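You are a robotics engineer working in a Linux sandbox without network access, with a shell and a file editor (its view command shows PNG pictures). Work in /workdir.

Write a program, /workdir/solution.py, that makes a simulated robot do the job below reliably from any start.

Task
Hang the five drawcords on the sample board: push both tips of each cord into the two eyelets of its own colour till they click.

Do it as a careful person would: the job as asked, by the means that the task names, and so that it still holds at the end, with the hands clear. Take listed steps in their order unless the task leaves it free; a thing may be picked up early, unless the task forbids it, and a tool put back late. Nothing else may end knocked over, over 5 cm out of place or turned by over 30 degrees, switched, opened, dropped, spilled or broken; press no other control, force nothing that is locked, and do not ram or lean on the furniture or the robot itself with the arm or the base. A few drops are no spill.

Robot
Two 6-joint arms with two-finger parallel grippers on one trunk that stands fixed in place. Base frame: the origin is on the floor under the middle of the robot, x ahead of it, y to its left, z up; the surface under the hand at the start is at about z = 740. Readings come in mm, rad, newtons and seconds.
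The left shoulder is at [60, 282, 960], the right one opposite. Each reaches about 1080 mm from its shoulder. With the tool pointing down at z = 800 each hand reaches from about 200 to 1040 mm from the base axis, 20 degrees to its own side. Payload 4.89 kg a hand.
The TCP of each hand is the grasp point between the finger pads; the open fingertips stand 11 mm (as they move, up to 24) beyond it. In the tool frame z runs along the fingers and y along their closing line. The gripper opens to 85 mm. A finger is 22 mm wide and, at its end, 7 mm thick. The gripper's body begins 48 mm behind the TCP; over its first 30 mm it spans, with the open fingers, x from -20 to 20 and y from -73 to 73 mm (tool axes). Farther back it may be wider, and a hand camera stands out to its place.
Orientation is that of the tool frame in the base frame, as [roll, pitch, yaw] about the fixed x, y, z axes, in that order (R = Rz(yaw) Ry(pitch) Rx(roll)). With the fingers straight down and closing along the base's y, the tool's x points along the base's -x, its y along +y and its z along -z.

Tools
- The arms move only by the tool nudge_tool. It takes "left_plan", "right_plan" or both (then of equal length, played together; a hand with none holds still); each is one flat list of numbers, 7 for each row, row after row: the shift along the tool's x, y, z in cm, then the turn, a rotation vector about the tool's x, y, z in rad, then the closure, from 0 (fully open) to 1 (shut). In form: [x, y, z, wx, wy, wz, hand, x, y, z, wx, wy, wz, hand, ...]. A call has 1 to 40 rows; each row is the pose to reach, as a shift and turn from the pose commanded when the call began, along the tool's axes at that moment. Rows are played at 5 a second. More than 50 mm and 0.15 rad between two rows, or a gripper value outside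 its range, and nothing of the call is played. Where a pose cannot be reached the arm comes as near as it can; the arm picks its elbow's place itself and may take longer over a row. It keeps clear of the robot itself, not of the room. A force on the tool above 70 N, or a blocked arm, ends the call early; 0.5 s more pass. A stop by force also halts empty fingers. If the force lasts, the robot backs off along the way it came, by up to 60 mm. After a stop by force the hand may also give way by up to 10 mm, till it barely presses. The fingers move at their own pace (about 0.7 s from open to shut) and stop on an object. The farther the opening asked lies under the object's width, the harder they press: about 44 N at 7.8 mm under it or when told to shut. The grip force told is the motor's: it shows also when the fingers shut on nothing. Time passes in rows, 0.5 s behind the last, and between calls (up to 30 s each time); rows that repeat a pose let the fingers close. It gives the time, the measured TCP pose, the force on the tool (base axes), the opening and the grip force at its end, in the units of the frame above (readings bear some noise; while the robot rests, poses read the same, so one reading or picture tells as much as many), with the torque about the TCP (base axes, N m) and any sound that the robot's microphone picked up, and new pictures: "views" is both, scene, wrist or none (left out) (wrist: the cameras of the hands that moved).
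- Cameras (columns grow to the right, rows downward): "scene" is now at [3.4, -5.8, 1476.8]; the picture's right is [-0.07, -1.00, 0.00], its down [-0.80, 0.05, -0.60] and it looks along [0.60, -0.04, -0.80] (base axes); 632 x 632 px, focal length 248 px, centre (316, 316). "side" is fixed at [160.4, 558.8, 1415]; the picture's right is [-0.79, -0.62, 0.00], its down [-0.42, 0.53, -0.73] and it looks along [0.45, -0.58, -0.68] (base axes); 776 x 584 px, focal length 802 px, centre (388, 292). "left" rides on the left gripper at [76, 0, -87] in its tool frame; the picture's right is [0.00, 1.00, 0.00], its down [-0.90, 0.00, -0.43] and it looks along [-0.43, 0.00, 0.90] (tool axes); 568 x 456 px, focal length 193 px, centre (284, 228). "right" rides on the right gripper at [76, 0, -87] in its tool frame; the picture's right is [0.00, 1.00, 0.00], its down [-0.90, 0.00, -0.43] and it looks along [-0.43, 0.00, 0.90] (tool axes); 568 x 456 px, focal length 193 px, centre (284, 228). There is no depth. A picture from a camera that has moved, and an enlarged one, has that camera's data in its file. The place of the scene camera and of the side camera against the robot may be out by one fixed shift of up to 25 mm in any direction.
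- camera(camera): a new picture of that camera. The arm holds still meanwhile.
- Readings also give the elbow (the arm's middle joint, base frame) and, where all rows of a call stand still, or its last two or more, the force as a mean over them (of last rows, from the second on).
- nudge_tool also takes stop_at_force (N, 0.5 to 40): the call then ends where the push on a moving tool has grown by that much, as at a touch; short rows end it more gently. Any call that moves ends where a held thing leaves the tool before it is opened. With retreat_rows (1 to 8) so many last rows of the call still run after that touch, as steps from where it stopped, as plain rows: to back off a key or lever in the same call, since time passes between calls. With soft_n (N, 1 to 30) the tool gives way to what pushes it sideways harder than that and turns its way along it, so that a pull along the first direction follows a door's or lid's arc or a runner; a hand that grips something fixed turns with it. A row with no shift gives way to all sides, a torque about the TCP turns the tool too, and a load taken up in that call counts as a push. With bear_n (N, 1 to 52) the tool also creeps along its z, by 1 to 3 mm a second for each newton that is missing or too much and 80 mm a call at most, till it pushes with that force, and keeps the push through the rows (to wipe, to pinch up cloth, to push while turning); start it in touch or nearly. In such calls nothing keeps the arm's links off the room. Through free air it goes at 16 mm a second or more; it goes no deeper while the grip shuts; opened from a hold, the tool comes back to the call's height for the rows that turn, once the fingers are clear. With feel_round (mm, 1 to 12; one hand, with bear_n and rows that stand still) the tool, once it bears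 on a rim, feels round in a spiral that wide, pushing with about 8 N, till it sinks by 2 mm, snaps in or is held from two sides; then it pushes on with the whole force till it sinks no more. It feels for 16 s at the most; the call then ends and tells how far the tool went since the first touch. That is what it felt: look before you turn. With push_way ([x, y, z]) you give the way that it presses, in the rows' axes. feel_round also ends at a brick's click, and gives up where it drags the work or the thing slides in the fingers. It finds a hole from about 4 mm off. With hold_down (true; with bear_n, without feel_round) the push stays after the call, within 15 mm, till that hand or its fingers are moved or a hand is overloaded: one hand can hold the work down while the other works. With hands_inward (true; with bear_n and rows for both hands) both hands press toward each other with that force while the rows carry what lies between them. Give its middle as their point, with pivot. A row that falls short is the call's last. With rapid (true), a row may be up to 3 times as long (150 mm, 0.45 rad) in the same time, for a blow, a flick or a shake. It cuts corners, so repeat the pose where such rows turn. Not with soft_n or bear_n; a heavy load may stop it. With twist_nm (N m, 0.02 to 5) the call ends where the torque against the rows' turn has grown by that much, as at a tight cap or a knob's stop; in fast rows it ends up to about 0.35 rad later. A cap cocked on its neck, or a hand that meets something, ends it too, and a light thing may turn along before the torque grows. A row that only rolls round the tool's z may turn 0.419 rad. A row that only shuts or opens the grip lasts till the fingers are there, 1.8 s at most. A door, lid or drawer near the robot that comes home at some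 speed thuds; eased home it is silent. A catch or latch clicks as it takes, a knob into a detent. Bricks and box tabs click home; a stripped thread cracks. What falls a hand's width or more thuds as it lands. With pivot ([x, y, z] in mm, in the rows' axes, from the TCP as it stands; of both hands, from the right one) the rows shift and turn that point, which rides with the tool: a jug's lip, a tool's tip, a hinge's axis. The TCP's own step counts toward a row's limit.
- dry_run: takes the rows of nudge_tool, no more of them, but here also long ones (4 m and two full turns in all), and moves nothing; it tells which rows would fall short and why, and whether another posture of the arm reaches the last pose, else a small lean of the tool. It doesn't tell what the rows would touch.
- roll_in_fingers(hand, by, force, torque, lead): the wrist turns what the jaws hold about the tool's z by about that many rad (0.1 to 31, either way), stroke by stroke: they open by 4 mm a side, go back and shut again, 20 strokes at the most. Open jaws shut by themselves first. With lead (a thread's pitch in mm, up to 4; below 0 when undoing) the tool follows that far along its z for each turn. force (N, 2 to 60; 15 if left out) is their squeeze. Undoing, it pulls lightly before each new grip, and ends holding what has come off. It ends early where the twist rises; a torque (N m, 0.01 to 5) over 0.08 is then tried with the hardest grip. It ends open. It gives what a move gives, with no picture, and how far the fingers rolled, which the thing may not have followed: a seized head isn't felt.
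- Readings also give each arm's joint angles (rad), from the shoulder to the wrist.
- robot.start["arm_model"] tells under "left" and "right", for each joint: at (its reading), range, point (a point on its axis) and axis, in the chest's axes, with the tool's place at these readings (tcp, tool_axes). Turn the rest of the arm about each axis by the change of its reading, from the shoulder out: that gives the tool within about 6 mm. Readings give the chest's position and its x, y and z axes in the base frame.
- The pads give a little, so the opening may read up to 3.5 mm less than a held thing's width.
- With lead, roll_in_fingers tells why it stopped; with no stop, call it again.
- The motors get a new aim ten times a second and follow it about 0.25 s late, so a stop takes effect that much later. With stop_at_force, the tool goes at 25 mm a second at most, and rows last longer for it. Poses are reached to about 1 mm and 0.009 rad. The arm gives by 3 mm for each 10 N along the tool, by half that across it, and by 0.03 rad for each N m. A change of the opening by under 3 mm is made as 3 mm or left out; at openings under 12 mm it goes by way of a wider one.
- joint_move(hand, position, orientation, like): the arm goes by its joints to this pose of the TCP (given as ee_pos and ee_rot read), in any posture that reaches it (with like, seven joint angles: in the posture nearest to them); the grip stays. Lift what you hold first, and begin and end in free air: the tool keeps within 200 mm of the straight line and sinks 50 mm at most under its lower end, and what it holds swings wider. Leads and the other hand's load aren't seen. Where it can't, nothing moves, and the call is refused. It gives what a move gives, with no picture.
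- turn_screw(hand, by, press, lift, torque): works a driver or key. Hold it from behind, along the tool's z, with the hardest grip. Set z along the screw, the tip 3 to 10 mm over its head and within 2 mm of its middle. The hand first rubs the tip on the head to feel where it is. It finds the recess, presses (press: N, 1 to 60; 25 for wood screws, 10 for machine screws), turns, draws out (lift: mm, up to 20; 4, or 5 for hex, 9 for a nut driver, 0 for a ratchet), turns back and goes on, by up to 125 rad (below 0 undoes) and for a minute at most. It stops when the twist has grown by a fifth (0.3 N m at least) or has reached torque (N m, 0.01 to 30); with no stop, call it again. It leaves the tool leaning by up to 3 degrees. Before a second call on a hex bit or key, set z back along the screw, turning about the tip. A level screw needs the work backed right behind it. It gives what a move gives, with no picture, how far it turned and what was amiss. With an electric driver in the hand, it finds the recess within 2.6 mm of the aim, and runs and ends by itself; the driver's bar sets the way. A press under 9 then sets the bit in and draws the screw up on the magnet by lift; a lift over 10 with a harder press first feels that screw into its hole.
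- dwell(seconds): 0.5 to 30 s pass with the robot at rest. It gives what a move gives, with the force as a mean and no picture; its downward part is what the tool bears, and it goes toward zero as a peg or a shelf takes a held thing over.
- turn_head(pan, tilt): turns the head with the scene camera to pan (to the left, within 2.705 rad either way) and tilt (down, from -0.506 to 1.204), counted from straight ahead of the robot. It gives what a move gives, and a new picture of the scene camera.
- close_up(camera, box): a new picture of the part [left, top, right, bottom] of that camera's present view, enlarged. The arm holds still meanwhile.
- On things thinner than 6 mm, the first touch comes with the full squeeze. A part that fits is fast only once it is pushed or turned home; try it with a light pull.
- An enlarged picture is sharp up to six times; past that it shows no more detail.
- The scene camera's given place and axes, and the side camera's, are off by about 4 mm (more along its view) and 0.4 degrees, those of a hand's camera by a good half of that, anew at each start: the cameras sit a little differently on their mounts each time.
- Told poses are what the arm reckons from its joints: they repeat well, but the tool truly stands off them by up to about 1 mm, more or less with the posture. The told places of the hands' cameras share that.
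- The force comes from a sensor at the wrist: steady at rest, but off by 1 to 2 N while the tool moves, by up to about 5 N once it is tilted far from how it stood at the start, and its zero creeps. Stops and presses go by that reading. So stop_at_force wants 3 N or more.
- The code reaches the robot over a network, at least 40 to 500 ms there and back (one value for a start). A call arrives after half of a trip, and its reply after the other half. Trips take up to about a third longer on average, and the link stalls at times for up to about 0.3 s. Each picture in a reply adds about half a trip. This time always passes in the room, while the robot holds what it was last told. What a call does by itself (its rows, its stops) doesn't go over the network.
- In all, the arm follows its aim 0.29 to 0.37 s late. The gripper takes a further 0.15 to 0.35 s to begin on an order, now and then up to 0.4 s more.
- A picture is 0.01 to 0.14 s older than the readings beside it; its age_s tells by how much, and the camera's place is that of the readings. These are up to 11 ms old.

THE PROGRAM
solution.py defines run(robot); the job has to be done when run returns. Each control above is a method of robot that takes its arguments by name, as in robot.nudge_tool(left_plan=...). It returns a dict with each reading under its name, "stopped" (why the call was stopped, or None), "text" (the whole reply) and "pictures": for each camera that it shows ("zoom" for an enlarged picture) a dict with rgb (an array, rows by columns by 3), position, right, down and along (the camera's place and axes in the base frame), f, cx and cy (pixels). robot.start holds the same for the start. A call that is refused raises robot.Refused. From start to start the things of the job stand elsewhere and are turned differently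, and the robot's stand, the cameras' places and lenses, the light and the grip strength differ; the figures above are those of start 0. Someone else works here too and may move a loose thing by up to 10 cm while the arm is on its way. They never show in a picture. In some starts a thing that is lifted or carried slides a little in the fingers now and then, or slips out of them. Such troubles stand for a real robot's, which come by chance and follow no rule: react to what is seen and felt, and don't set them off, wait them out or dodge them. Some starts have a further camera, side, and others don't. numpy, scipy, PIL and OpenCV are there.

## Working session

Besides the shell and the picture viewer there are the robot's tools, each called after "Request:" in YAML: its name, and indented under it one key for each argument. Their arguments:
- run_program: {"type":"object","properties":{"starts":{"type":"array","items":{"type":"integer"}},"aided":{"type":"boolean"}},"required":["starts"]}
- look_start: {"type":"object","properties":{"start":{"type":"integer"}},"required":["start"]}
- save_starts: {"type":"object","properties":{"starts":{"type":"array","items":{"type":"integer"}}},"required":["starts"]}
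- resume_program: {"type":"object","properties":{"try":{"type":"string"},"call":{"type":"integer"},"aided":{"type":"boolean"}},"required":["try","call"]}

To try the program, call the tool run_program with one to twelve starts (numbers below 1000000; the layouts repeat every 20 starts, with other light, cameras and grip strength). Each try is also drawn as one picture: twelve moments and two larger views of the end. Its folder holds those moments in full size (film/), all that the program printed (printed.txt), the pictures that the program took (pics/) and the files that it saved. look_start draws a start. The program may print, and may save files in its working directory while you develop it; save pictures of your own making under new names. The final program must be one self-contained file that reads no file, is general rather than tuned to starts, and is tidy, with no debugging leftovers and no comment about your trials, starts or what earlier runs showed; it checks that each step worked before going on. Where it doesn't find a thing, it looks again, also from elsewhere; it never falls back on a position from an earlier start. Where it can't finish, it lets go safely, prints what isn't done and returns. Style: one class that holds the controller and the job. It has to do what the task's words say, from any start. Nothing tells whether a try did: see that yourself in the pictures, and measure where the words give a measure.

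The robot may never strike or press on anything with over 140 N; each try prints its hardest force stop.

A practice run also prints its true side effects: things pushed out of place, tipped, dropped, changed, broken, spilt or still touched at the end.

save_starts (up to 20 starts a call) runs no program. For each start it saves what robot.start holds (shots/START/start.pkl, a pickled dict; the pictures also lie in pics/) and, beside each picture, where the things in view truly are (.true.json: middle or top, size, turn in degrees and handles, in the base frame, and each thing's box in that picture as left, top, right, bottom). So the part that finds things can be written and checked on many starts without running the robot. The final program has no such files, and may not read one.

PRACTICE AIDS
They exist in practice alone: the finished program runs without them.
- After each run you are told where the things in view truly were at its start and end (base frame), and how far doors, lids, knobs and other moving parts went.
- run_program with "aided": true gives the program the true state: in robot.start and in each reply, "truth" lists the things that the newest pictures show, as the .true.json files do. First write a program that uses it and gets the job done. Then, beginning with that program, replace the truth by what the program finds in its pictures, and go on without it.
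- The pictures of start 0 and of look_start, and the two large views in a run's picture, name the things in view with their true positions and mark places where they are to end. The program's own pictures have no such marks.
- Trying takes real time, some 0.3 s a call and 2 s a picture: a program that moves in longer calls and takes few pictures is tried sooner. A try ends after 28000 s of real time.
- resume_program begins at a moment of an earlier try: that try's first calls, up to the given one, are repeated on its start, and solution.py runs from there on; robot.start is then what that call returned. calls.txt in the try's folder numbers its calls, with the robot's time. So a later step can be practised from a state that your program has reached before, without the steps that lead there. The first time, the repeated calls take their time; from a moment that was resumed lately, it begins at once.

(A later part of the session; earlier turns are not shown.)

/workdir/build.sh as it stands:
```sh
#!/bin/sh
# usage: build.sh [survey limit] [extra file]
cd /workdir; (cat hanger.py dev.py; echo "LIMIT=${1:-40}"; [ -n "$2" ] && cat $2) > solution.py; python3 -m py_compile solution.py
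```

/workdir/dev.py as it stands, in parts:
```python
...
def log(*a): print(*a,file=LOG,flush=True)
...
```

View /workdir/view/b.png

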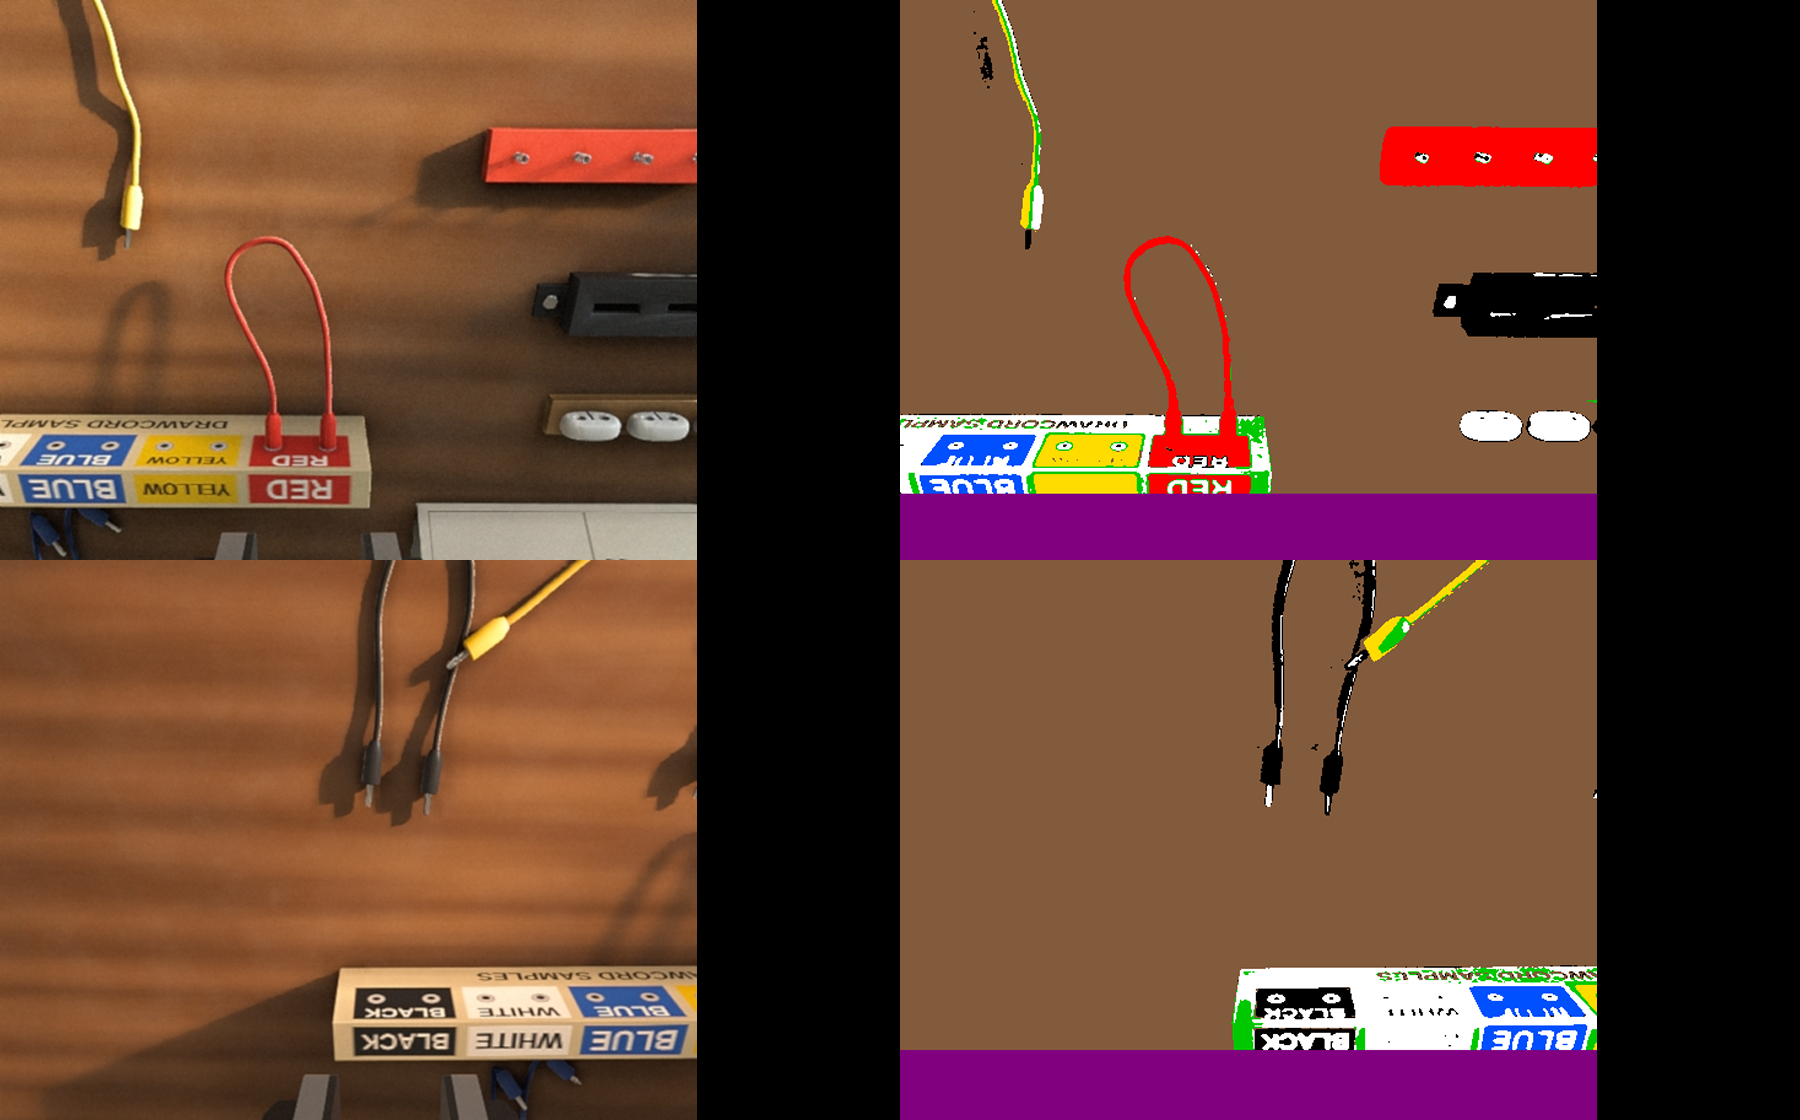

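Request:
save_starts:
  starts: [200,201,202,203,204,205,206,207,208,209,210,211,212,213,214,215,216,217,218,91]

```text
shots/200: start.pkl, pics/000_scene.true.json, pics/000_right.true.json, pics/000_left.true.json, pics/000_side.true.json
shots/201: start.pkl, pics/000_scene.true.json, pics/000_right.true.json, pics/000_left.true.json, pics/000_side.true.json
shots/202: start.pkl, pics/000_scene.true.json, pics/000_right.true.json, pics/000_left.true.json, pics/000_side.true.json
shots/203: start.pkl, pics/000_scene.true.json, pics/000_right.true.json, pics/000_left.true.json, pics/000_side.true.json
shots/204: start.pkl, pics/000_scene.true.json, pics/000_right.true.json, pics/000_left.true.json, pics/000_side.true.json
shots/205: start.pkl, pics/000_scene.true.json, pics/000_right.true.json, pics/000_left.true.json, pics/000_side.true.json
shots/206: start.pkl, pics/000_scene.true.json, pics/000_right.true.json, pics/000_left.true.json, pics/000_side.true.json
shots/207: start.pkl, pics/000_scene.true.json, pics/000_right.true.json, pics/000_left.true.json, pics/000_side.true.json
shots/208: start.pkl, pics/000_scene.true.json, pics/000_right.true.json, pics/000_left.true.json, pics/000_side.true.json
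shots/209: start.pkl, pics/000_scene.true.json, pics/000_right.true.json, pics/000_left.true.json, pics/000_side.true.json
shots/210: start.pkl, pics/000_scene.true.json, pics/000_right.true.json, pics/000_left.true.json, pics/000_side.true.json
shots/211: start.pkl, pics/000_scene.true.json, pics/000_right.true.json, pics/000_left.true.json, pics/000_side.true.json
shots/212: start.pkl, pics/000_scene.true.json, pics/000_right.true.json, pics/000_left.true.json, pics/000_side.true.json
shots/213: start.pkl, pics/000_scene.true.json, pics/000_right.true.json, pics/000_left.true.json, pics/000_side.true.json
shots/214: start.pkl, pics/000_scene.true.json, pics/000_right.true.json, pics/000_left.true.json, pics/000_side.true.json
shots/215: start.pkl, pics/000_scene.true.json, pics/000_right.true.json, pics/000_left.true.json, pics/000_side.true.json
shots/216: start.pkl, pics/000_scene.true.json, pics/000_right.true.json, pics/000_left.true.json, pics/000_side.true.json
shots/217: start.pkl, pics/000_scene.true.json, pics/000_right.true.json, pics/000_left.true.json, pics/000_side.true.json
shots/218: start.pkl, pics/000_scene.true.json, pics/000_right.true.json, pics/000_left.true.json, pics/000_side.true.json
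shots/91: start.pkl, pics/000_scene.true.json, pics/000_right.true.json, pics/000_left.true.json, pics/000_side.true.json
```

Request:
save_starts:
  starts: [220,221,222,223,224,225,226,227,228,229,230,231,232,233,234,235,236,237,238,239]

```text
shots/220: start.pkl, pics/000_scene.true.json, pics/000_right.true.json, pics/000_left.true.json, pics/000_side.true.json
shots/221: start.pkl, pics/000_scene.true.json, pics/000_right.true.json, pics/000_left.true.json, pics/000_side.true.json
shots/222: start.pkl, pics/000_scene.true.json, pics/000_right.true.json, pics/000_left.true.json, pics/000_side.true.json
shots/223: start.pkl, pics/000_scene.true.json, pics/000_right.true.json, pics/000_left.true.json, pics/000_side.true.json
shots/224: start.pkl, pics/000_scene.true.json, pics/000_right.true.json, pics/000_left.true.json, pics/000_side.true.json
shots/225: start.pkl, pics/000_scene.true.json, pics/000_right.true.json, pics/000_left.true.json, pics/000_side.true.json
shots/226: start.pkl, pics/000_scene.true.json, pics/000_right.true.json, pics/000_left.true.json, pics/000_side.true.json
shots/227: start.pkl, pics/000_scene.true.json, pics/000_right.true.json, pics/000_left.true.json, pics/000_side.true.json
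shots/228: start.pkl, pics/000_scene.true.json, pics/000_right.true.json, pics/000_left.true.json, pics/000_side.true.json
shots/229: start.pkl, pics/000_scene.true.json, pics/000_right.true.json, pics/000_left.true.json, pics/000_side.true.json
shots/230: start.pkl, pics/000_scene.true.json, pics/000_right.true.json, pics/000_left.true.json, pics/000_side.true.json
shots/231: start.pkl, pics/000_scene.true.json, pics/000_right.true.json, pics/000_left.true.json, pics/000_side.true.json
shots/232: start.pkl, pics/000_scene.true.json, pics/000_right.true.json, pics/000_left.true.json, pics/000_side.true.json
shots/233: start.pkl, pics/000_scene.true.json, pics/000_right.true.json, pics/000_left.true.json, pics/000_side.true.json
shots/234: start.pkl, pics/000_scene.true.json, pics/000_right.true.json, pics/000_left.true.json, pics/000_side.true.json
shots/235: start.pkl, pics/000_scene.true.json, pics/000_right.true.json, pics/000_left.true.json, pics/000_side.true.json
shots/236: start.pkl, pics/000_scene.true.json, pics/000_right.true.json, pics/000_left.true.json, pics/000_side.true.json
shots/237: start.pkl, pics/000_scene.true.json, pics/000_right.true.json, pics/000_left.true.json, pics/000_side.true.json
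shots/238: start.pkl, pics/000_scene.true.json, pics/000_right.true.json, pics/000_left.true.json, pics/000_side.true.json
shots/239: start.pkl, pics/000_scene.true.json, pics/000_right.true.json, pics/000_left.true.json, pics/000_side.true.json
```

Request:
save_starts:
  starts: [240,241,242,243,244,245,246,247,248,249,250,251,252,253,254,255,256,257,258,259]

```text
shots/240: start.pkl, pics/000_scene.true.json, pics/000_right.true.json, pics/000_left.true.json, pics/000_side.true.json
shots/241: start.pkl, pics/000_scene.true.json, pics/000_right.true.json, pics/000_left.true.json, pics/000_side.true.json
shots/242: start.pkl, pics/000_scene.true.json, pics/000_right.true.json, pics/000_left.true.json, pics/000_side.true.json
shots/243: start.pkl, pics/000_scene.true.json, pics/000_right.true.json, pics/000_left.true.json, pics/000_side.true.json
shots/244: start.pkl, pics/000_scene.true.json, pics/000_right.true.json, pics/000_left.true.json, pics/000_side.true.json
shots/245: start.pkl, pics/000_scene.true.json, pics/000_right.true.json, pics/000_left.true.json, pics/000_side.true.json
shots/246: start.pkl, pics/000_scene.true.json, pics/000_right.true.json, pics/000_left.true.json, pics/000_side.true.json
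shots/247: start.pkl, pics/000_scene.true.json, pics/000_right.true.json, pics/000_left.true.json, pics/000_side.true.json
shots/248: start.pkl, pics/000_scene.true.json, pics/000_right.true.json, pics/000_left.true.json, pics/000_side.true.json
shots/249: start.pkl, pics/000_scene.true.json, pics/000_right.true.json, pics/000_left.true.json, pics/000_side.true.json
shots/250: start.pkl, pics/000_scene.true.json, pics/000_right.true.json, pics/000_left.true.json, pics/000_side.true.json
shots/251: start.pkl, pics/000_scene.true.json, pics/000_right.true.json, pics/000_left.true.json, pics/000_side.true.json
shots/252: start.pkl, pics/000_scene.true.json, pics/000_right.true.json, pics/000_left.true.json, pics/000_side.true.json
shots/253: start.pkl, pics/000_scene.true.json, pics/000_right.true.json, pics/000_left.true.json, pics/000_side.true.json
shots/254: start.pkl, pics/000_scene.true.json, pics/000_right.true.json, pics/000_left.true.json, pics/000_side.true.json
shots/255: start.pkl, pics/000_scene.true.json, pics/000_right.true.json, pics/000_left.true.json, pics/000_side.true.json
shots/256: start.pkl, pics/000_scene.true.json, pics/000_right.true.json, pics/000_left.true.json, pics/000_side.true.json
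shots/257: start.pkl, pics/000_scene.true.json, pics/000_right.true.json, pics/000_left.true.json, pics/000_side.true.json
shots/258: start.pkl, pics/000_scene.true.json, pics/000_right.true.json, pics/000_left.true.json, pics/000_side.true.json
shots/259: start.pkl, pics/000_scene.true.json, pics/000_right.true.json, pics/000_left.true.json, pics/000_side.true.json
```

Request:
save_starts:
  starts: [260,261,262,263,264,265,266,267,268,269,270,271,272,273,274,275,276,277,278,279]

```text
shots/260: start.pkl, pics/000_scene.true.json, pics/000_right.true.json, pics/000_left.true.json, pics/000_side.true.json
shots/261: start.pkl, pics/000_scene.true.json, pics/000_right.true.json, pics/000_left.true.json, pics/000_side.true.json
shots/262: start.pkl, pics/000_scene.true.json, pics/000_right.true.json, pics/000_left.true.json, pics/000_side.true.json
shots/263: start.pkl, pics/000_scene.true.json, pics/000_right.true.json, pics/000_left.true.json, pics/000_side.true.json
shots/264: start.pkl, pics/000_scene.true.json, pics/000_right.true.json, pics/000_left.true.json, pics/000_side.true.json
shots/265: start.pkl, pics/000_scene.true.json, pics/000_right.true.json, pics/000_left.true.json, pics/000_side.true.json
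shots/266: start.pkl, pics/000_scene.true.json, pics/000_right.true.json, pics/000_left.true.json, pics/000_side.true.json
shots/267: start.pkl, pics/000_scene.true.json, pics/000_right.true.json, pics/000_left.true.json, pics/000_side.true.json
shots/268: start.pkl, pics/000_scene.true.json, pics/000_right.true.json, pics/000_left.true.json, pics/000_side.true.json
shots/269: start.pkl, pics/000_scene.true.json, pics/000_right.true.json, pics/000_left.true.json, pics/000_side.true.json
shots/270: start.pkl, pics/000_scene.true.json, pics/000_right.true.json, pics/000_left.true.json, pics/000_side.true.json
shots/271: start.pkl, pics/000_scene.true.json, pics/000_right.true.json, pics/000_left.true.json, pics/000_side.true.json
shots/272: start.pkl, pics/000_scene.true.json, pics/000_right.true.json, pics/000_left.true.json, pics/000_side.true.json
shots/273: start.pkl, pics/000_scene.true.json, pics/000_right.true.json, pics/000_left.true.json, pics/000_side.true.json
shots/274: start.pkl, pics/000_scene.true.json, pics/000_right.true.json, pics/000_left.true.json, pics/000_side.true.json
shots/275: start.pkl, pics/000_scene.true.json, pics/000_right.true.json, pics/000_left.true.json, pics/000_side.true.json
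shots/276: start.pkl, pics/000_scene.true.json, pics/000_right.true.json, pics/000_left.true.json, pics/000_side.true.json
shots/277: start.pkl, pics/000_scene.true.json, pics/000_right.true.json, pics/000_left.true.json, pics/000_side.true.json
shots/278: start.pkl, pics/000_scene.true.json, pics/000_right.true.json, pics/000_left.true.json, pics/000_side.true.json
shots/279: start.pkl, pics/000_scene.true.json, pics/000_right.true.json, pics/000_left.true.json, pics/000_side.true.json
```

```bash
cd /workdir && cat > sheet.py <<'P'
import sys,glob,cv2,numpy as np
ns=sorted(int(d.split('/')[1]) for d in glob.glob('shots/*')); ns=[n for n in ns if int(sys.argv[1])<=n<=int(sys.argv[2])]
ims=[]
for n in ns:
    im=cv2.imread(f'shots/{n}/pics/000_right.png')[:250,60:520]; im=cv2.resize(im,(196,107),interpolation=cv2.INTER_AREA)
    cv2.putText(im,str(n),(2,12),0,0.45,(0,255,255),1); ims.append(im)
while len(ims)%10: ims.append(ims[0]*0)
cv2.imwrite('view/b.png',np.vstack([np.hstack(ims[i:i+10]) for i in range(0,len(ims),10)]))
P
python3 sheet.py 0 299
```

```text
(no output)
```

View /workdir/view/b.png

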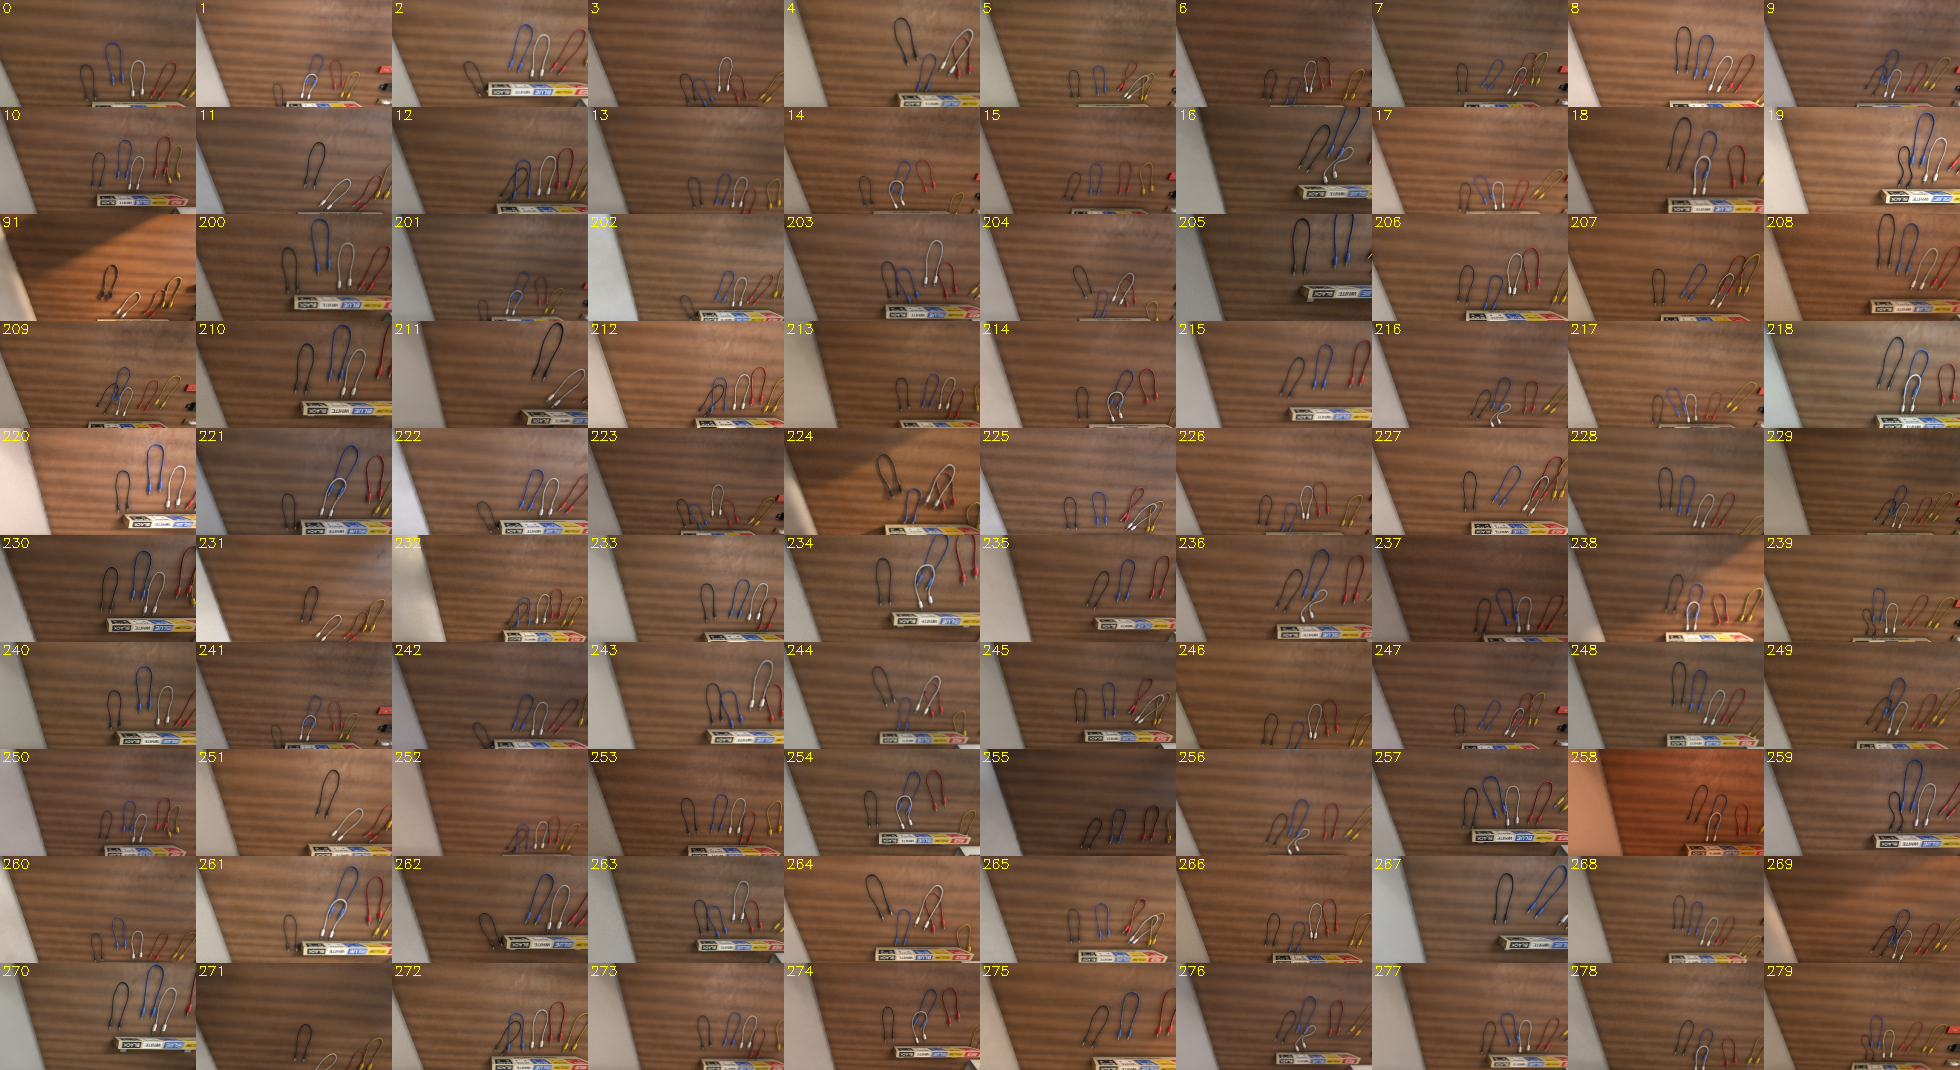

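Request:
save_starts:
  starts: [280,281,282,283,284,285,286,287,288,289,290,291,292,293,294,295,296,297,298,299]

```text
shots/280: start.pkl, pics/000_scene.true.json, pics/000_right.true.json, pics/000_left.true.json, pics/000_side.true.json
shots/281: start.pkl, pics/000_scene.true.json, pics/000_right.true.json, pics/000_left.true.json, pics/000_side.true.json
shots/282: start.pkl, pics/000_scene.true.json, pics/000_right.true.json, pics/000_left.true.json, pics/000_side.true.json
shots/283: start.pkl, pics/000_scene.true.json, pics/000_right.true.json, pics/000_left.true.json, pics/000_side.true.json
shots/284: start.pkl, pics/000_scene.true.json, pics/000_right.true.json, pics/000_left.true.json, pics/000_side.true.json
shots/285: start.pkl, pics/000_scene.true.json, pics/000_right.true.json, pics/000_left.true.json, pics/000_side.true.json
shots/286: start.pkl, pics/000_scene.true.json, pics/000_right.true.json, pics/000_left.true.json, pics/000_side.true.json
shots/287: start.pkl, pics/000_scene.true.json, pics/000_right.true.json, pics/000_left.true.json, pics/000_side.true.json
shots/288: start.pkl, pics/000_scene.true.json, pics/000_right.true.json, pics/000_left.true.json, pics/000_side.true.json
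shots/289: start.pkl, pics/000_scene.true.json, pics/000_right.true.json, pics/000_left.true.json, pics/000_side.true.json
shots/290: start.pkl, pics/000_scene.true.json, pics/000_right.true.json, pics/000_left.true.json, pics/000_side.true.json
shots/291: start.pkl, pics/000_scene.true.json, pics/000_right.true.json, pics/000_left.true.json, pics/000_side.true.json
shots/292: start.pkl, pics/000_scene.true.json, pics/000_right.true.json, pics/000_left.true.json, pics/000_side.true.json
shots/293: start.pkl, pics/000_scene.true.json, pics/000_right.true.json, pics/000_left.true.json, pics/000_side.true.json
shots/294: start.pkl, pics/000_scene.true.json, pics/000_right.true.json, pics/000_left.true.json, pics/000_side.true.json
shots/295: start.pkl, pics/000_scene.true.json, pics/000_right.true.json, pics/000_left.true.json, pics/000_side.true.json
shots/296: start.pkl, pics/000_scene.true.json, pics/000_right.true.json, pics/000_left.true.json, pics/000_side.true.json
shots/297: start.pkl, pics/000_scene.true.json, pics/000_right.true.json, pics/000_left.true.json, pics/000_side.true.json
shots/298: start.pkl, pics/000_scene.true.json, pics/000_right.true.json, pics/000_left.true.json, pics/000_side.true.json
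shots/299: start.pkl, pics/000_scene.true.json, pics/000_right.true.json, pics/000_left.true.json, pics/000_side.true.json
```

Request:
save_starts:
  starts: [300,301,302,303,304,305,306,307,308,309,310,311,312,313,314,315,316,317,318,319]

```text
shots/300: start.pkl, pics/000_scene.true.json, pics/000_right.true.json, pics/000_left.true.json, pics/000_side.true.json
shots/301: start.pkl, pics/000_scene.true.json, pics/000_right.true.json, pics/000_left.true.json, pics/000_side.true.json
shots/302: start.pkl, pics/000_scene.true.json, pics/000_right.true.json, pics/000_left.true.json, pics/000_side.true.json
shots/303: start.pkl, pics/000_scene.true.json, pics/000_right.true.json, pics/000_left.true.json, pics/000_side.true.json
shots/304: start.pkl, pics/000_scene.true.json, pics/000_right.true.json, pics/000_left.true.json, pics/000_side.true.json
shots/305: start.pkl, pics/000_scene.true.json, pics/000_right.true.json, pics/000_left.true.json, pics/000_side.true.json
shots/306: start.pkl, pics/000_scene.true.json, pics/000_right.true.json, pics/000_left.true.json, pics/000_side.true.json
shots/307: start.pkl, pics/000_scene.true.json, pics/000_right.true.json, pics/000_left.true.json, pics/000_side.true.json
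shots/308: start.pkl, pics/000_scene.true.json, pics/000_right.true.json, pics/000_left.true.json, pics/000_side.true.json
shots/309: start.pkl, pics/000_scene.true.json, pics/000_right.true.json, pics/000_left.true.json, pics/000_side.true.json
shots/310: start.pkl, pics/000_scene.true.json, pics/000_right.true.json, pics/000_left.true.json, pics/000_side.true.json
shots/311: start.pkl, pics/000_scene.true.json, pics/000_right.true.json, pics/000_left.true.json, pics/000_side.true.json
shots/312: start.pkl, pics/000_scene.true.json, pics/000_right.true.json, pics/000_left.true.json, pics/000_side.true.json
shots/313: start.pkl, pics/000_scene.true.json, pics/000_right.true.json, pics/000_left.true.json, pics/000_side.true.json
shots/314: start.pkl, pics/000_scene.true.json, pics/000_right.true.json, pics/000_left.true.json, pics/000_side.true.json
shots/315: start.pkl, pics/000_scene.true.json, pics/000_right.true.json, pics/000_left.true.json, pics/000_side.true.json
shots/316: start.pkl, pics/000_scene.true.json, pics/000_right.true.json, pics/000_left.true.json, pics/000_side.true.json
shots/317: start.pkl, pics/000_scene.true.json, pics/000_right.true.json, pics/000_left.true.json, pics/000_side.true.json
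shots/318: start.pkl, pics/000_scene.true.json, pics/000_right.true.json, pics/000_left.true.json, pics/000_side.true.json
shots/319: start.pkl, pics/000_scene.true.json, pics/000_right.true.json, pics/000_left.true.json, pics/000_side.true.json
```

Request:
save_starts:
  starts: [320,321,322,323,324,325,326,327,328,329,330,331,332,333,334,335,336,337,338,339]

```text
shots/320: start.pkl, pics/000_scene.true.json, pics/000_right.true.json, pics/000_left.true.json, pics/000_side.true.json
shots/321: start.pkl, pics/000_scene.true.json, pics/000_right.true.json, pics/000_left.true.json, pics/000_side.true.json
shots/322: start.pkl, pics/000_scene.true.json, pics/000_right.true.json, pics/000_left.true.json, pics/000_side.true.json
shots/323: start.pkl, pics/000_scene.true.json, pics/000_right.true.json, pics/000_left.true.json, pics/000_side.true.json
shots/324: start.pkl, pics/000_scene.true.json, pics/000_right.true.json, pics/000_left.true.json, pics/000_side.true.json
shots/325: start.pkl, pics/000_scene.true.json, pics/000_right.true.json, pics/000_left.true.json, pics/000_side.true.json
shots/326: start.pkl, pics/000_scene.true.json, pics/000_right.true.json, pics/000_left.true.json, pics/000_side.true.json
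shots/327: start.pkl, pics/000_scene.true.json, pics/000_right.true.json, pics/000_left.true.json, pics/000_side.true.json
shots/328: start.pkl, pics/000_scene.true.json, pics/000_right.true.json, pics/000_left.true.json, pics/000_side.true.json
shots/329: start.pkl, pics/000_scene.true.json, pics/000_right.true.json, pics/000_left.true.json, pics/000_side.true.json
shots/330: start.pkl, pics/000_scene.true.json, pics/000_right.true.json, pics/000_left.true.json, pics/000_side.true.json
shots/331: start.pkl, pics/000_scene.true.json, pics/000_right.true.json, pics/000_left.true.json, pics/000_side.true.json
shots/332: start.pkl, pics/000_scene.true.json, pics/000_right.true.json, pics/000_left.true.json, pics/000_side.true.json
shots/333: start.pkl, pics/000_scene.true.json, pics/000_right.true.json, pics/000_left.true.json, pics/000_side.true.json
shots/334: start.pkl, pics/000_scene.true.json, pics/000_right.true.json, pics/000_left.true.json, pics/000_side.true.json
shots/335: start.pkl, pics/000_scene.true.json, pics/000_right.true.json, pics/000_left.true.json, pics/000_side.true.json
shots/336: start.pkl, pics/000_scene.true.json, pics/000_right.true.json, pics/000_left.true.json, pics/000_side.true.json
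shots/337: start.pkl, pics/000_scene.true.json, pics/000_right.true.json, pics/000_left.true.json, pics/000_side.true.json
shots/338: start.pkl, pics/000_scene.true.json, pics/000_right.true.json, pics/000_left.true.json, pics/000_side.true.json
shots/339: start.pkl, pics/000_scene.true.json, pics/000_right.true.json, pics/000_left.true.json, pics/000_side.true.json
```

Request:
save_starts:
  starts: [340,341,342,343,344,345,346,347,348,349,350,351,352,353,354,355,356,357,358,359]

```text
shots/340: start.pkl, pics/000_scene.true.json, pics/000_right.true.json, pics/000_left.true.json, pics/000_side.true.json
shots/341: start.pkl, pics/000_scene.true.json, pics/000_right.true.json, pics/000_left.true.json, pics/000_side.true.json
shots/342: start.pkl, pics/000_scene.true.json, pics/000_right.true.json, pics/000_left.true.json, pics/000_side.true.json
shots/343: start.pkl, pics/000_scene.true.json, pics/000_right.true.json, pics/000_left.true.json, pics/000_side.true.json
shots/344: start.pkl, pics/000_scene.true.json, pics/000_right.true.json, pics/000_left.true.json, pics/000_side.true.json
shots/345: start.pkl, pics/000_scene.true.json, pics/000_right.true.json, pics/000_left.true.json, pics/000_side.true.json
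shots/346: start.pkl, pics/000_scene.true.json, pics/000_right.true.json, pics/000_left.true.json, pics/000_side.true.json
shots/347: start.pkl, pics/000_scene.true.json, pics/000_right.true.json, pics/000_left.true.json, pics/000_side.true.json
shots/348: start.pkl, pics/000_scene.true.json, pics/000_right.true.json, pics/000_left.true.json, pics/000_side.true.json
shots/349: start.pkl, pics/000_scene.true.json, pics/000_right.true.json, pics/000_left.true.json, pics/000_side.true.json
shots/350: start.pkl, pics/000_scene.true.json, pics/000_right.true.json, pics/000_left.true.json, pics/000_side.true.json
shots/351: start.pkl, pics/000_scene.true.json, pics/000_right.true.json, pics/000_left.true.json, pics/000_side.true.json
shots/352: start.pkl, pics/000_scene.true.json, pics/000_right.true.json, pics/000_left.true.json, pics/000_side.true.json
shots/353: start.pkl, pics/000_scene.true.json, pics/000_right.true.json, pics/000_left.true.json, pics/000_side.true.json
shots/354: start.pkl, pics/000_scene.true.json, pics/000_right.true.json, pics/000_left.true.json, pics/000_side.true.json
shots/355: start.pkl, pics/000_scene.true.json, pics/000_right.true.json, pics/000_left.true.json, pics/000_side.true.json
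shots/356: start.pkl, pics/000_scene.true.json, pics/000_right.true.json, pics/000_left.true.json, pics/000_side.true.json
shots/357: start.pkl, pics/000_scene.true.json, pics/000_right.true.json, pics/000_left.true.json, pics/000_side.true.json
shots/358: start.pkl, pics/000_scene.true.json, pics/000_right.true.json, pics/000_left.true.json, pics/000_side.true.json
shots/359: start.pkl, pics/000_scene.true.json, pics/000_right.true.json, pics/000_left.true.json, pics/000_side.true.json
```

Request:
save_starts:
  starts: [360,361,362,363,364,365,366,367,368,369,370,371,372,373,374,375,376,377,378,379]

```text
shots/360: start.pkl, pics/000_scene.true.json, pics/000_right.true.json, pics/000_left.true.json, pics/000_side.true.json
shots/361: start.pkl, pics/000_scene.true.json, pics/000_right.true.json, pics/000_left.true.json, pics/000_side.true.json
shots/362: start.pkl, pics/000_scene.true.json, pics/000_right.true.json, pics/000_left.true.json, pics/000_side.true.json
shots/363: start.pkl, pics/000_scene.true.json, pics/000_right.true.json, pics/000_left.true.json, pics/000_side.true.json
shots/364: start.pkl, pics/000_scene.true.json, pics/000_right.true.json, pics/000_left.true.json, pics/000_side.true.json
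shots/365: start.pkl, pics/000_scene.true.json, pics/000_right.true.json, pics/000_left.true.json, pics/000_side.true.json
shots/366: start.pkl, pics/000_scene.true.json, pics/000_right.true.json, pics/000_left.true.json, pics/000_side.true.json
shots/367: start.pkl, pics/000_scene.true.json, pics/000_right.true.json, pics/000_left.true.json, pics/000_side.true.json
shots/368: start.pkl, pics/000_scene.true.json, pics/000_right.true.json, pics/000_left.true.json, pics/000_side.true.json
shots/369: start.pkl, pics/000_scene.true.json, pics/000_right.true.json, pics/000_left.true.json, pics/000_side.true.json
shots/370: start.pkl, pics/000_scene.true.json, pics/000_right.true.json, pics/000_left.true.json, pics/000_side.true.json
shots/371: start.pkl, pics/000_scene.true.json, pics/000_right.true.json, pics/000_left.true.json, pics/000_side.true.json
shots/372: start.pkl, pics/000_scene.true.json, pics/000_right.true.json, pics/000_left.true.json, pics/000_side.true.json
shots/373: start.pkl, pics/000_scene.true.json, pics/000_right.true.json, pics/000_left.true.json, pics/000_side.true.json
shots/374: start.pkl, pics/000_scene.true.json, pics/000_right.true.json, pics/000_left.true.json, pics/000_side.true.json
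shots/375: start.pkl, pics/000_scene.true.json, pics/000_right.true.json, pics/000_left.true.json, pics/000_side.true.json
shots/376: start.pkl, pics/000_scene.true.json, pics/000_right.true.json, pics/000_left.true.json, pics/000_side.true.json
shots/377: start.pkl, pics/000_scene.true.json, pics/000_right.true.json, pics/000_left.true.json, pics/000_side.true.json
shots/378: start.pkl, pics/000_scene.true.json, pics/000_right.true.json, pics/000_left.true.json, pics/000_side.true.json
shots/379: start.pkl, pics/000_scene.true.json, pics/000_right.true.json, pics/000_left.true.json, pics/000_side.true.json
```

```bash
cd /workdir && python3 sheet.py 280 379
```

```text
(no output)
```

View /workdir/view/b.png

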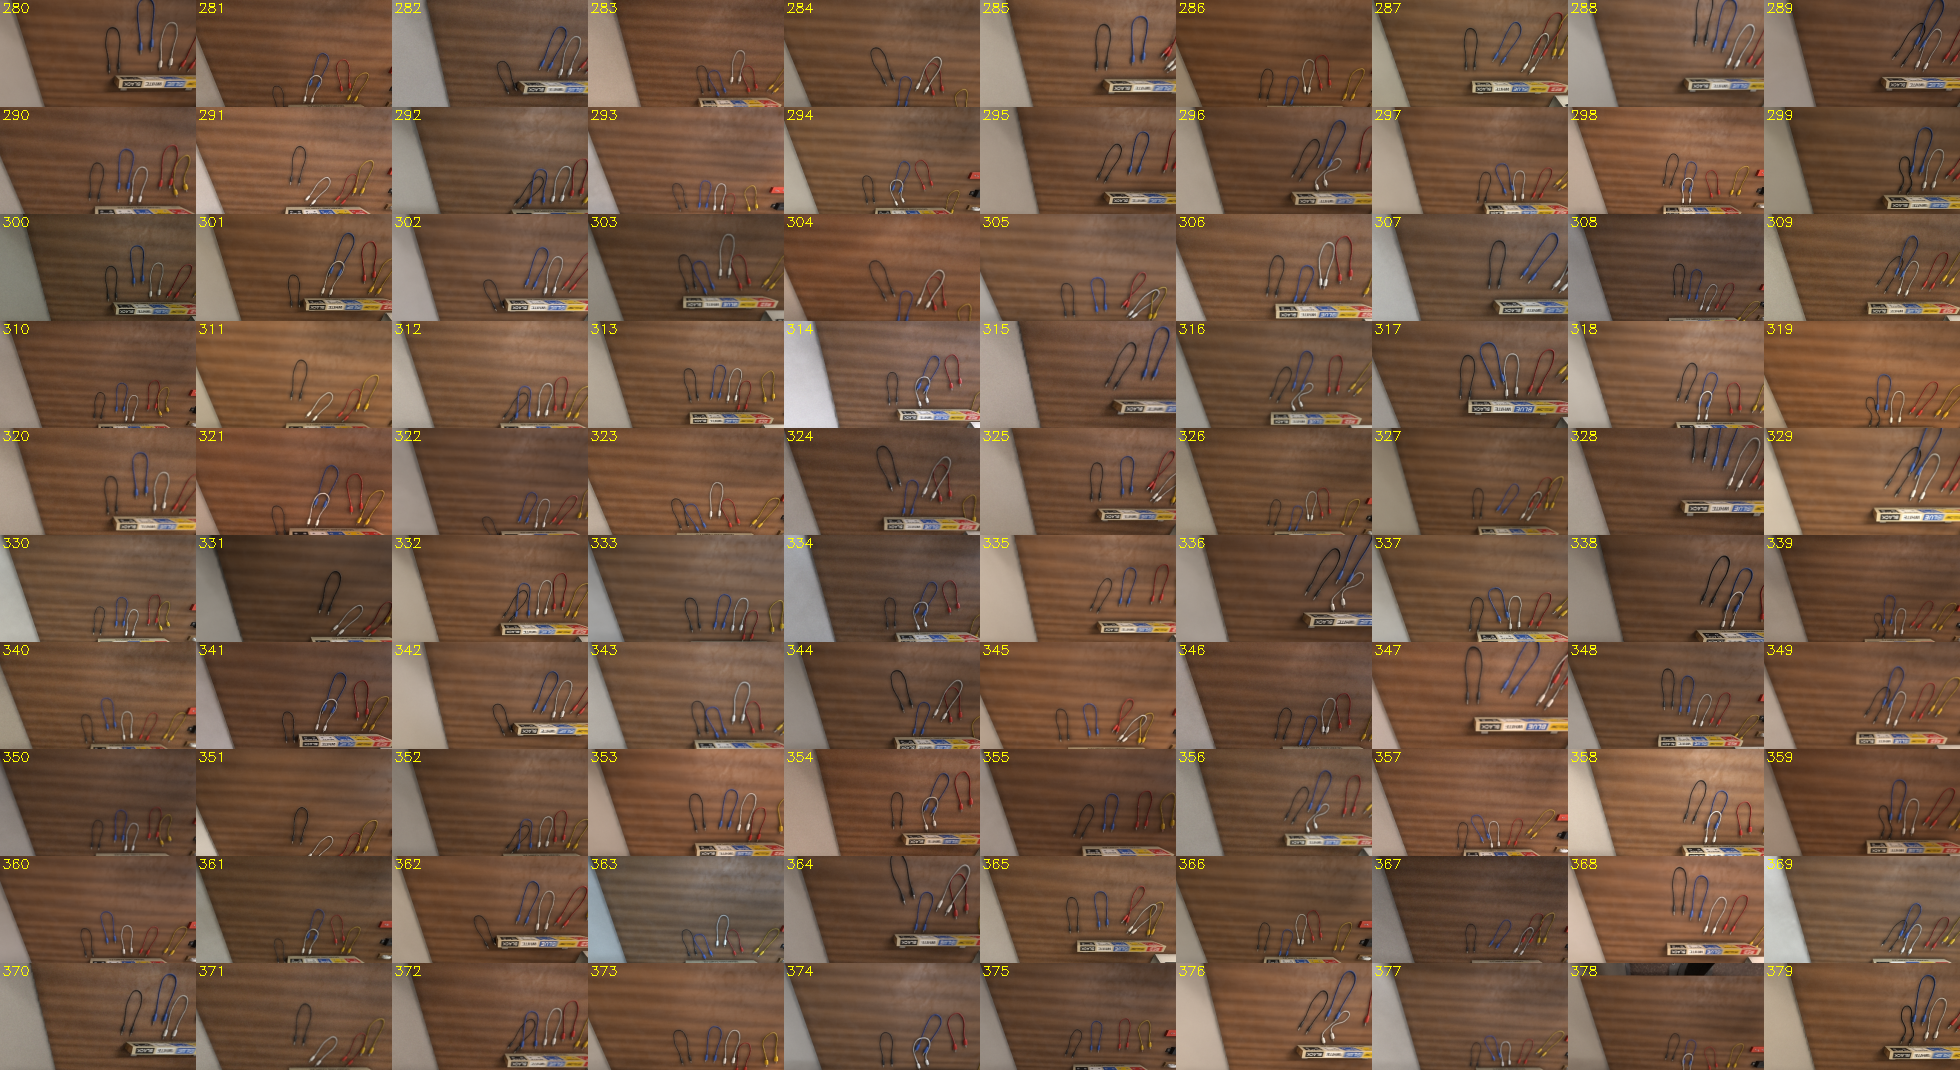

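```bash
cd /workdir && cat > rank.py <<'P'
import glob,cv2,numpy as np
R=[]
for n in sorted(int(d.split('/')[1]) for d in glob.glob('shots/*')):
    for h in('left','right'):
        im=cv2.imread(f'shots/{n}/pics/000_{h}.png')[:,:,::-1].astype('f4'); a=im[30:230,190:380]
        l=np.log(cv2.GaussianBlur(a,(0,0),2)+4); g=l[...,1]; m=cv2.medianBlur(a[...,1].astype('u1'),31)+4.
        hp=a[:100,:,1]-cv2.GaussianBlur(a[:100,:,1],(0,0),1.2)
        R.append((n,h=='right',np.median(g),np.median(l[...,0]-g),np.median(l[...,2]-g),np.log(np.percentile(m,97)/np.percentile(m,3)),(im[:250,100:480].max(-1)>248).mean()*100,np.median(abs(hp))/np.exp(np.median(g))*100))
R=np.array(R)
for k,name in enumerate(['light','red','blue','range','clip','grain'],2):
    o=np.argsort(R[:,k]); f=lambda i:'%d%s:%.2f'%(R[i,0],'lr'[int(R[i,1])],R[i,k])
    print(name,'med %.2f'%np.median(R[:,k]),'| lo',' '.join(map(f,o[:7])),'| hi',' '.join(map(f,o[::-1][:10])))
P
python3 rank.py
```

```text
light med 4.43 | lo 255r:4.07 331r:4.10 237r:4.13 336l:4.14 225l:4.16 342l:4.17 258r:4.17 | hi 311l:4.82 241l:4.81 272l:4.77 358l:4.76 19r:4.76 220r:4.75 209l:4.73 224l:4.73 358r:4.71 285l:4.71
red med 0.33 | lo 363r:0.15 352l:0.18 202l:0.22 218r:0.22 255l:0.24 369r:0.25 279l:0.25 | hi 258r:0.66 370l:0.55 91r:0.48 224l:0.46 208r:0.43 238l:0.41 91l:0.41 321r:0.41 210l:0.41 269r:0.41
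blue med -0.30 | lo 258r:-0.57 91r:-0.50 91l:-0.49 224l:-0.43 370l:-0.43 208r:-0.41 319r:-0.41 | hi 363r:-0.15 221r:-0.19 314r:-0.20 334l:-0.20 225r:-0.20 222l:-0.21 352l:-0.21 250l:-0.22 11r:-0.22 221l:-0.22
range med 0.38 | lo 247r:0.15 323r:0.17 6r:0.18 330r:0.19 216r:0.19 239r:0.20 248r:0.20 | hi 355l:1.41 336l:1.27 254l:1.08 344l:1.08 329l:1.07 91l:1.05 346l:1.02 255l:0.88 275l:0.70 2r:0.69
clip med 0.02 | lo 378r:0.00 1l:0.00 375r:0.00 377r:0.00 204r:0.00 203r:0.00 201r:0.00 | hi 335l:6.33 370l:5.55 8l:3.50 355l:3.44 238l:3.36 322l:3.35 210l:2.48 332l:2.44 272l:2.43 311l:2.07
grain med 0.92 | lo 329r:0.44 358l:0.45 4l:0.46 285l:0.46 295l:0.47 343l:0.49 220l:0.49 | hi 347l:2.17 367r:2.04 17l:2.02 205r:2.01 237r:1.98 200r:1.96 307l:1.94 324r:1.92 286l:1.88 253r:1.87
```

```bash
cd /workdir && ./build.sh 16
```

```text
(no output)
```

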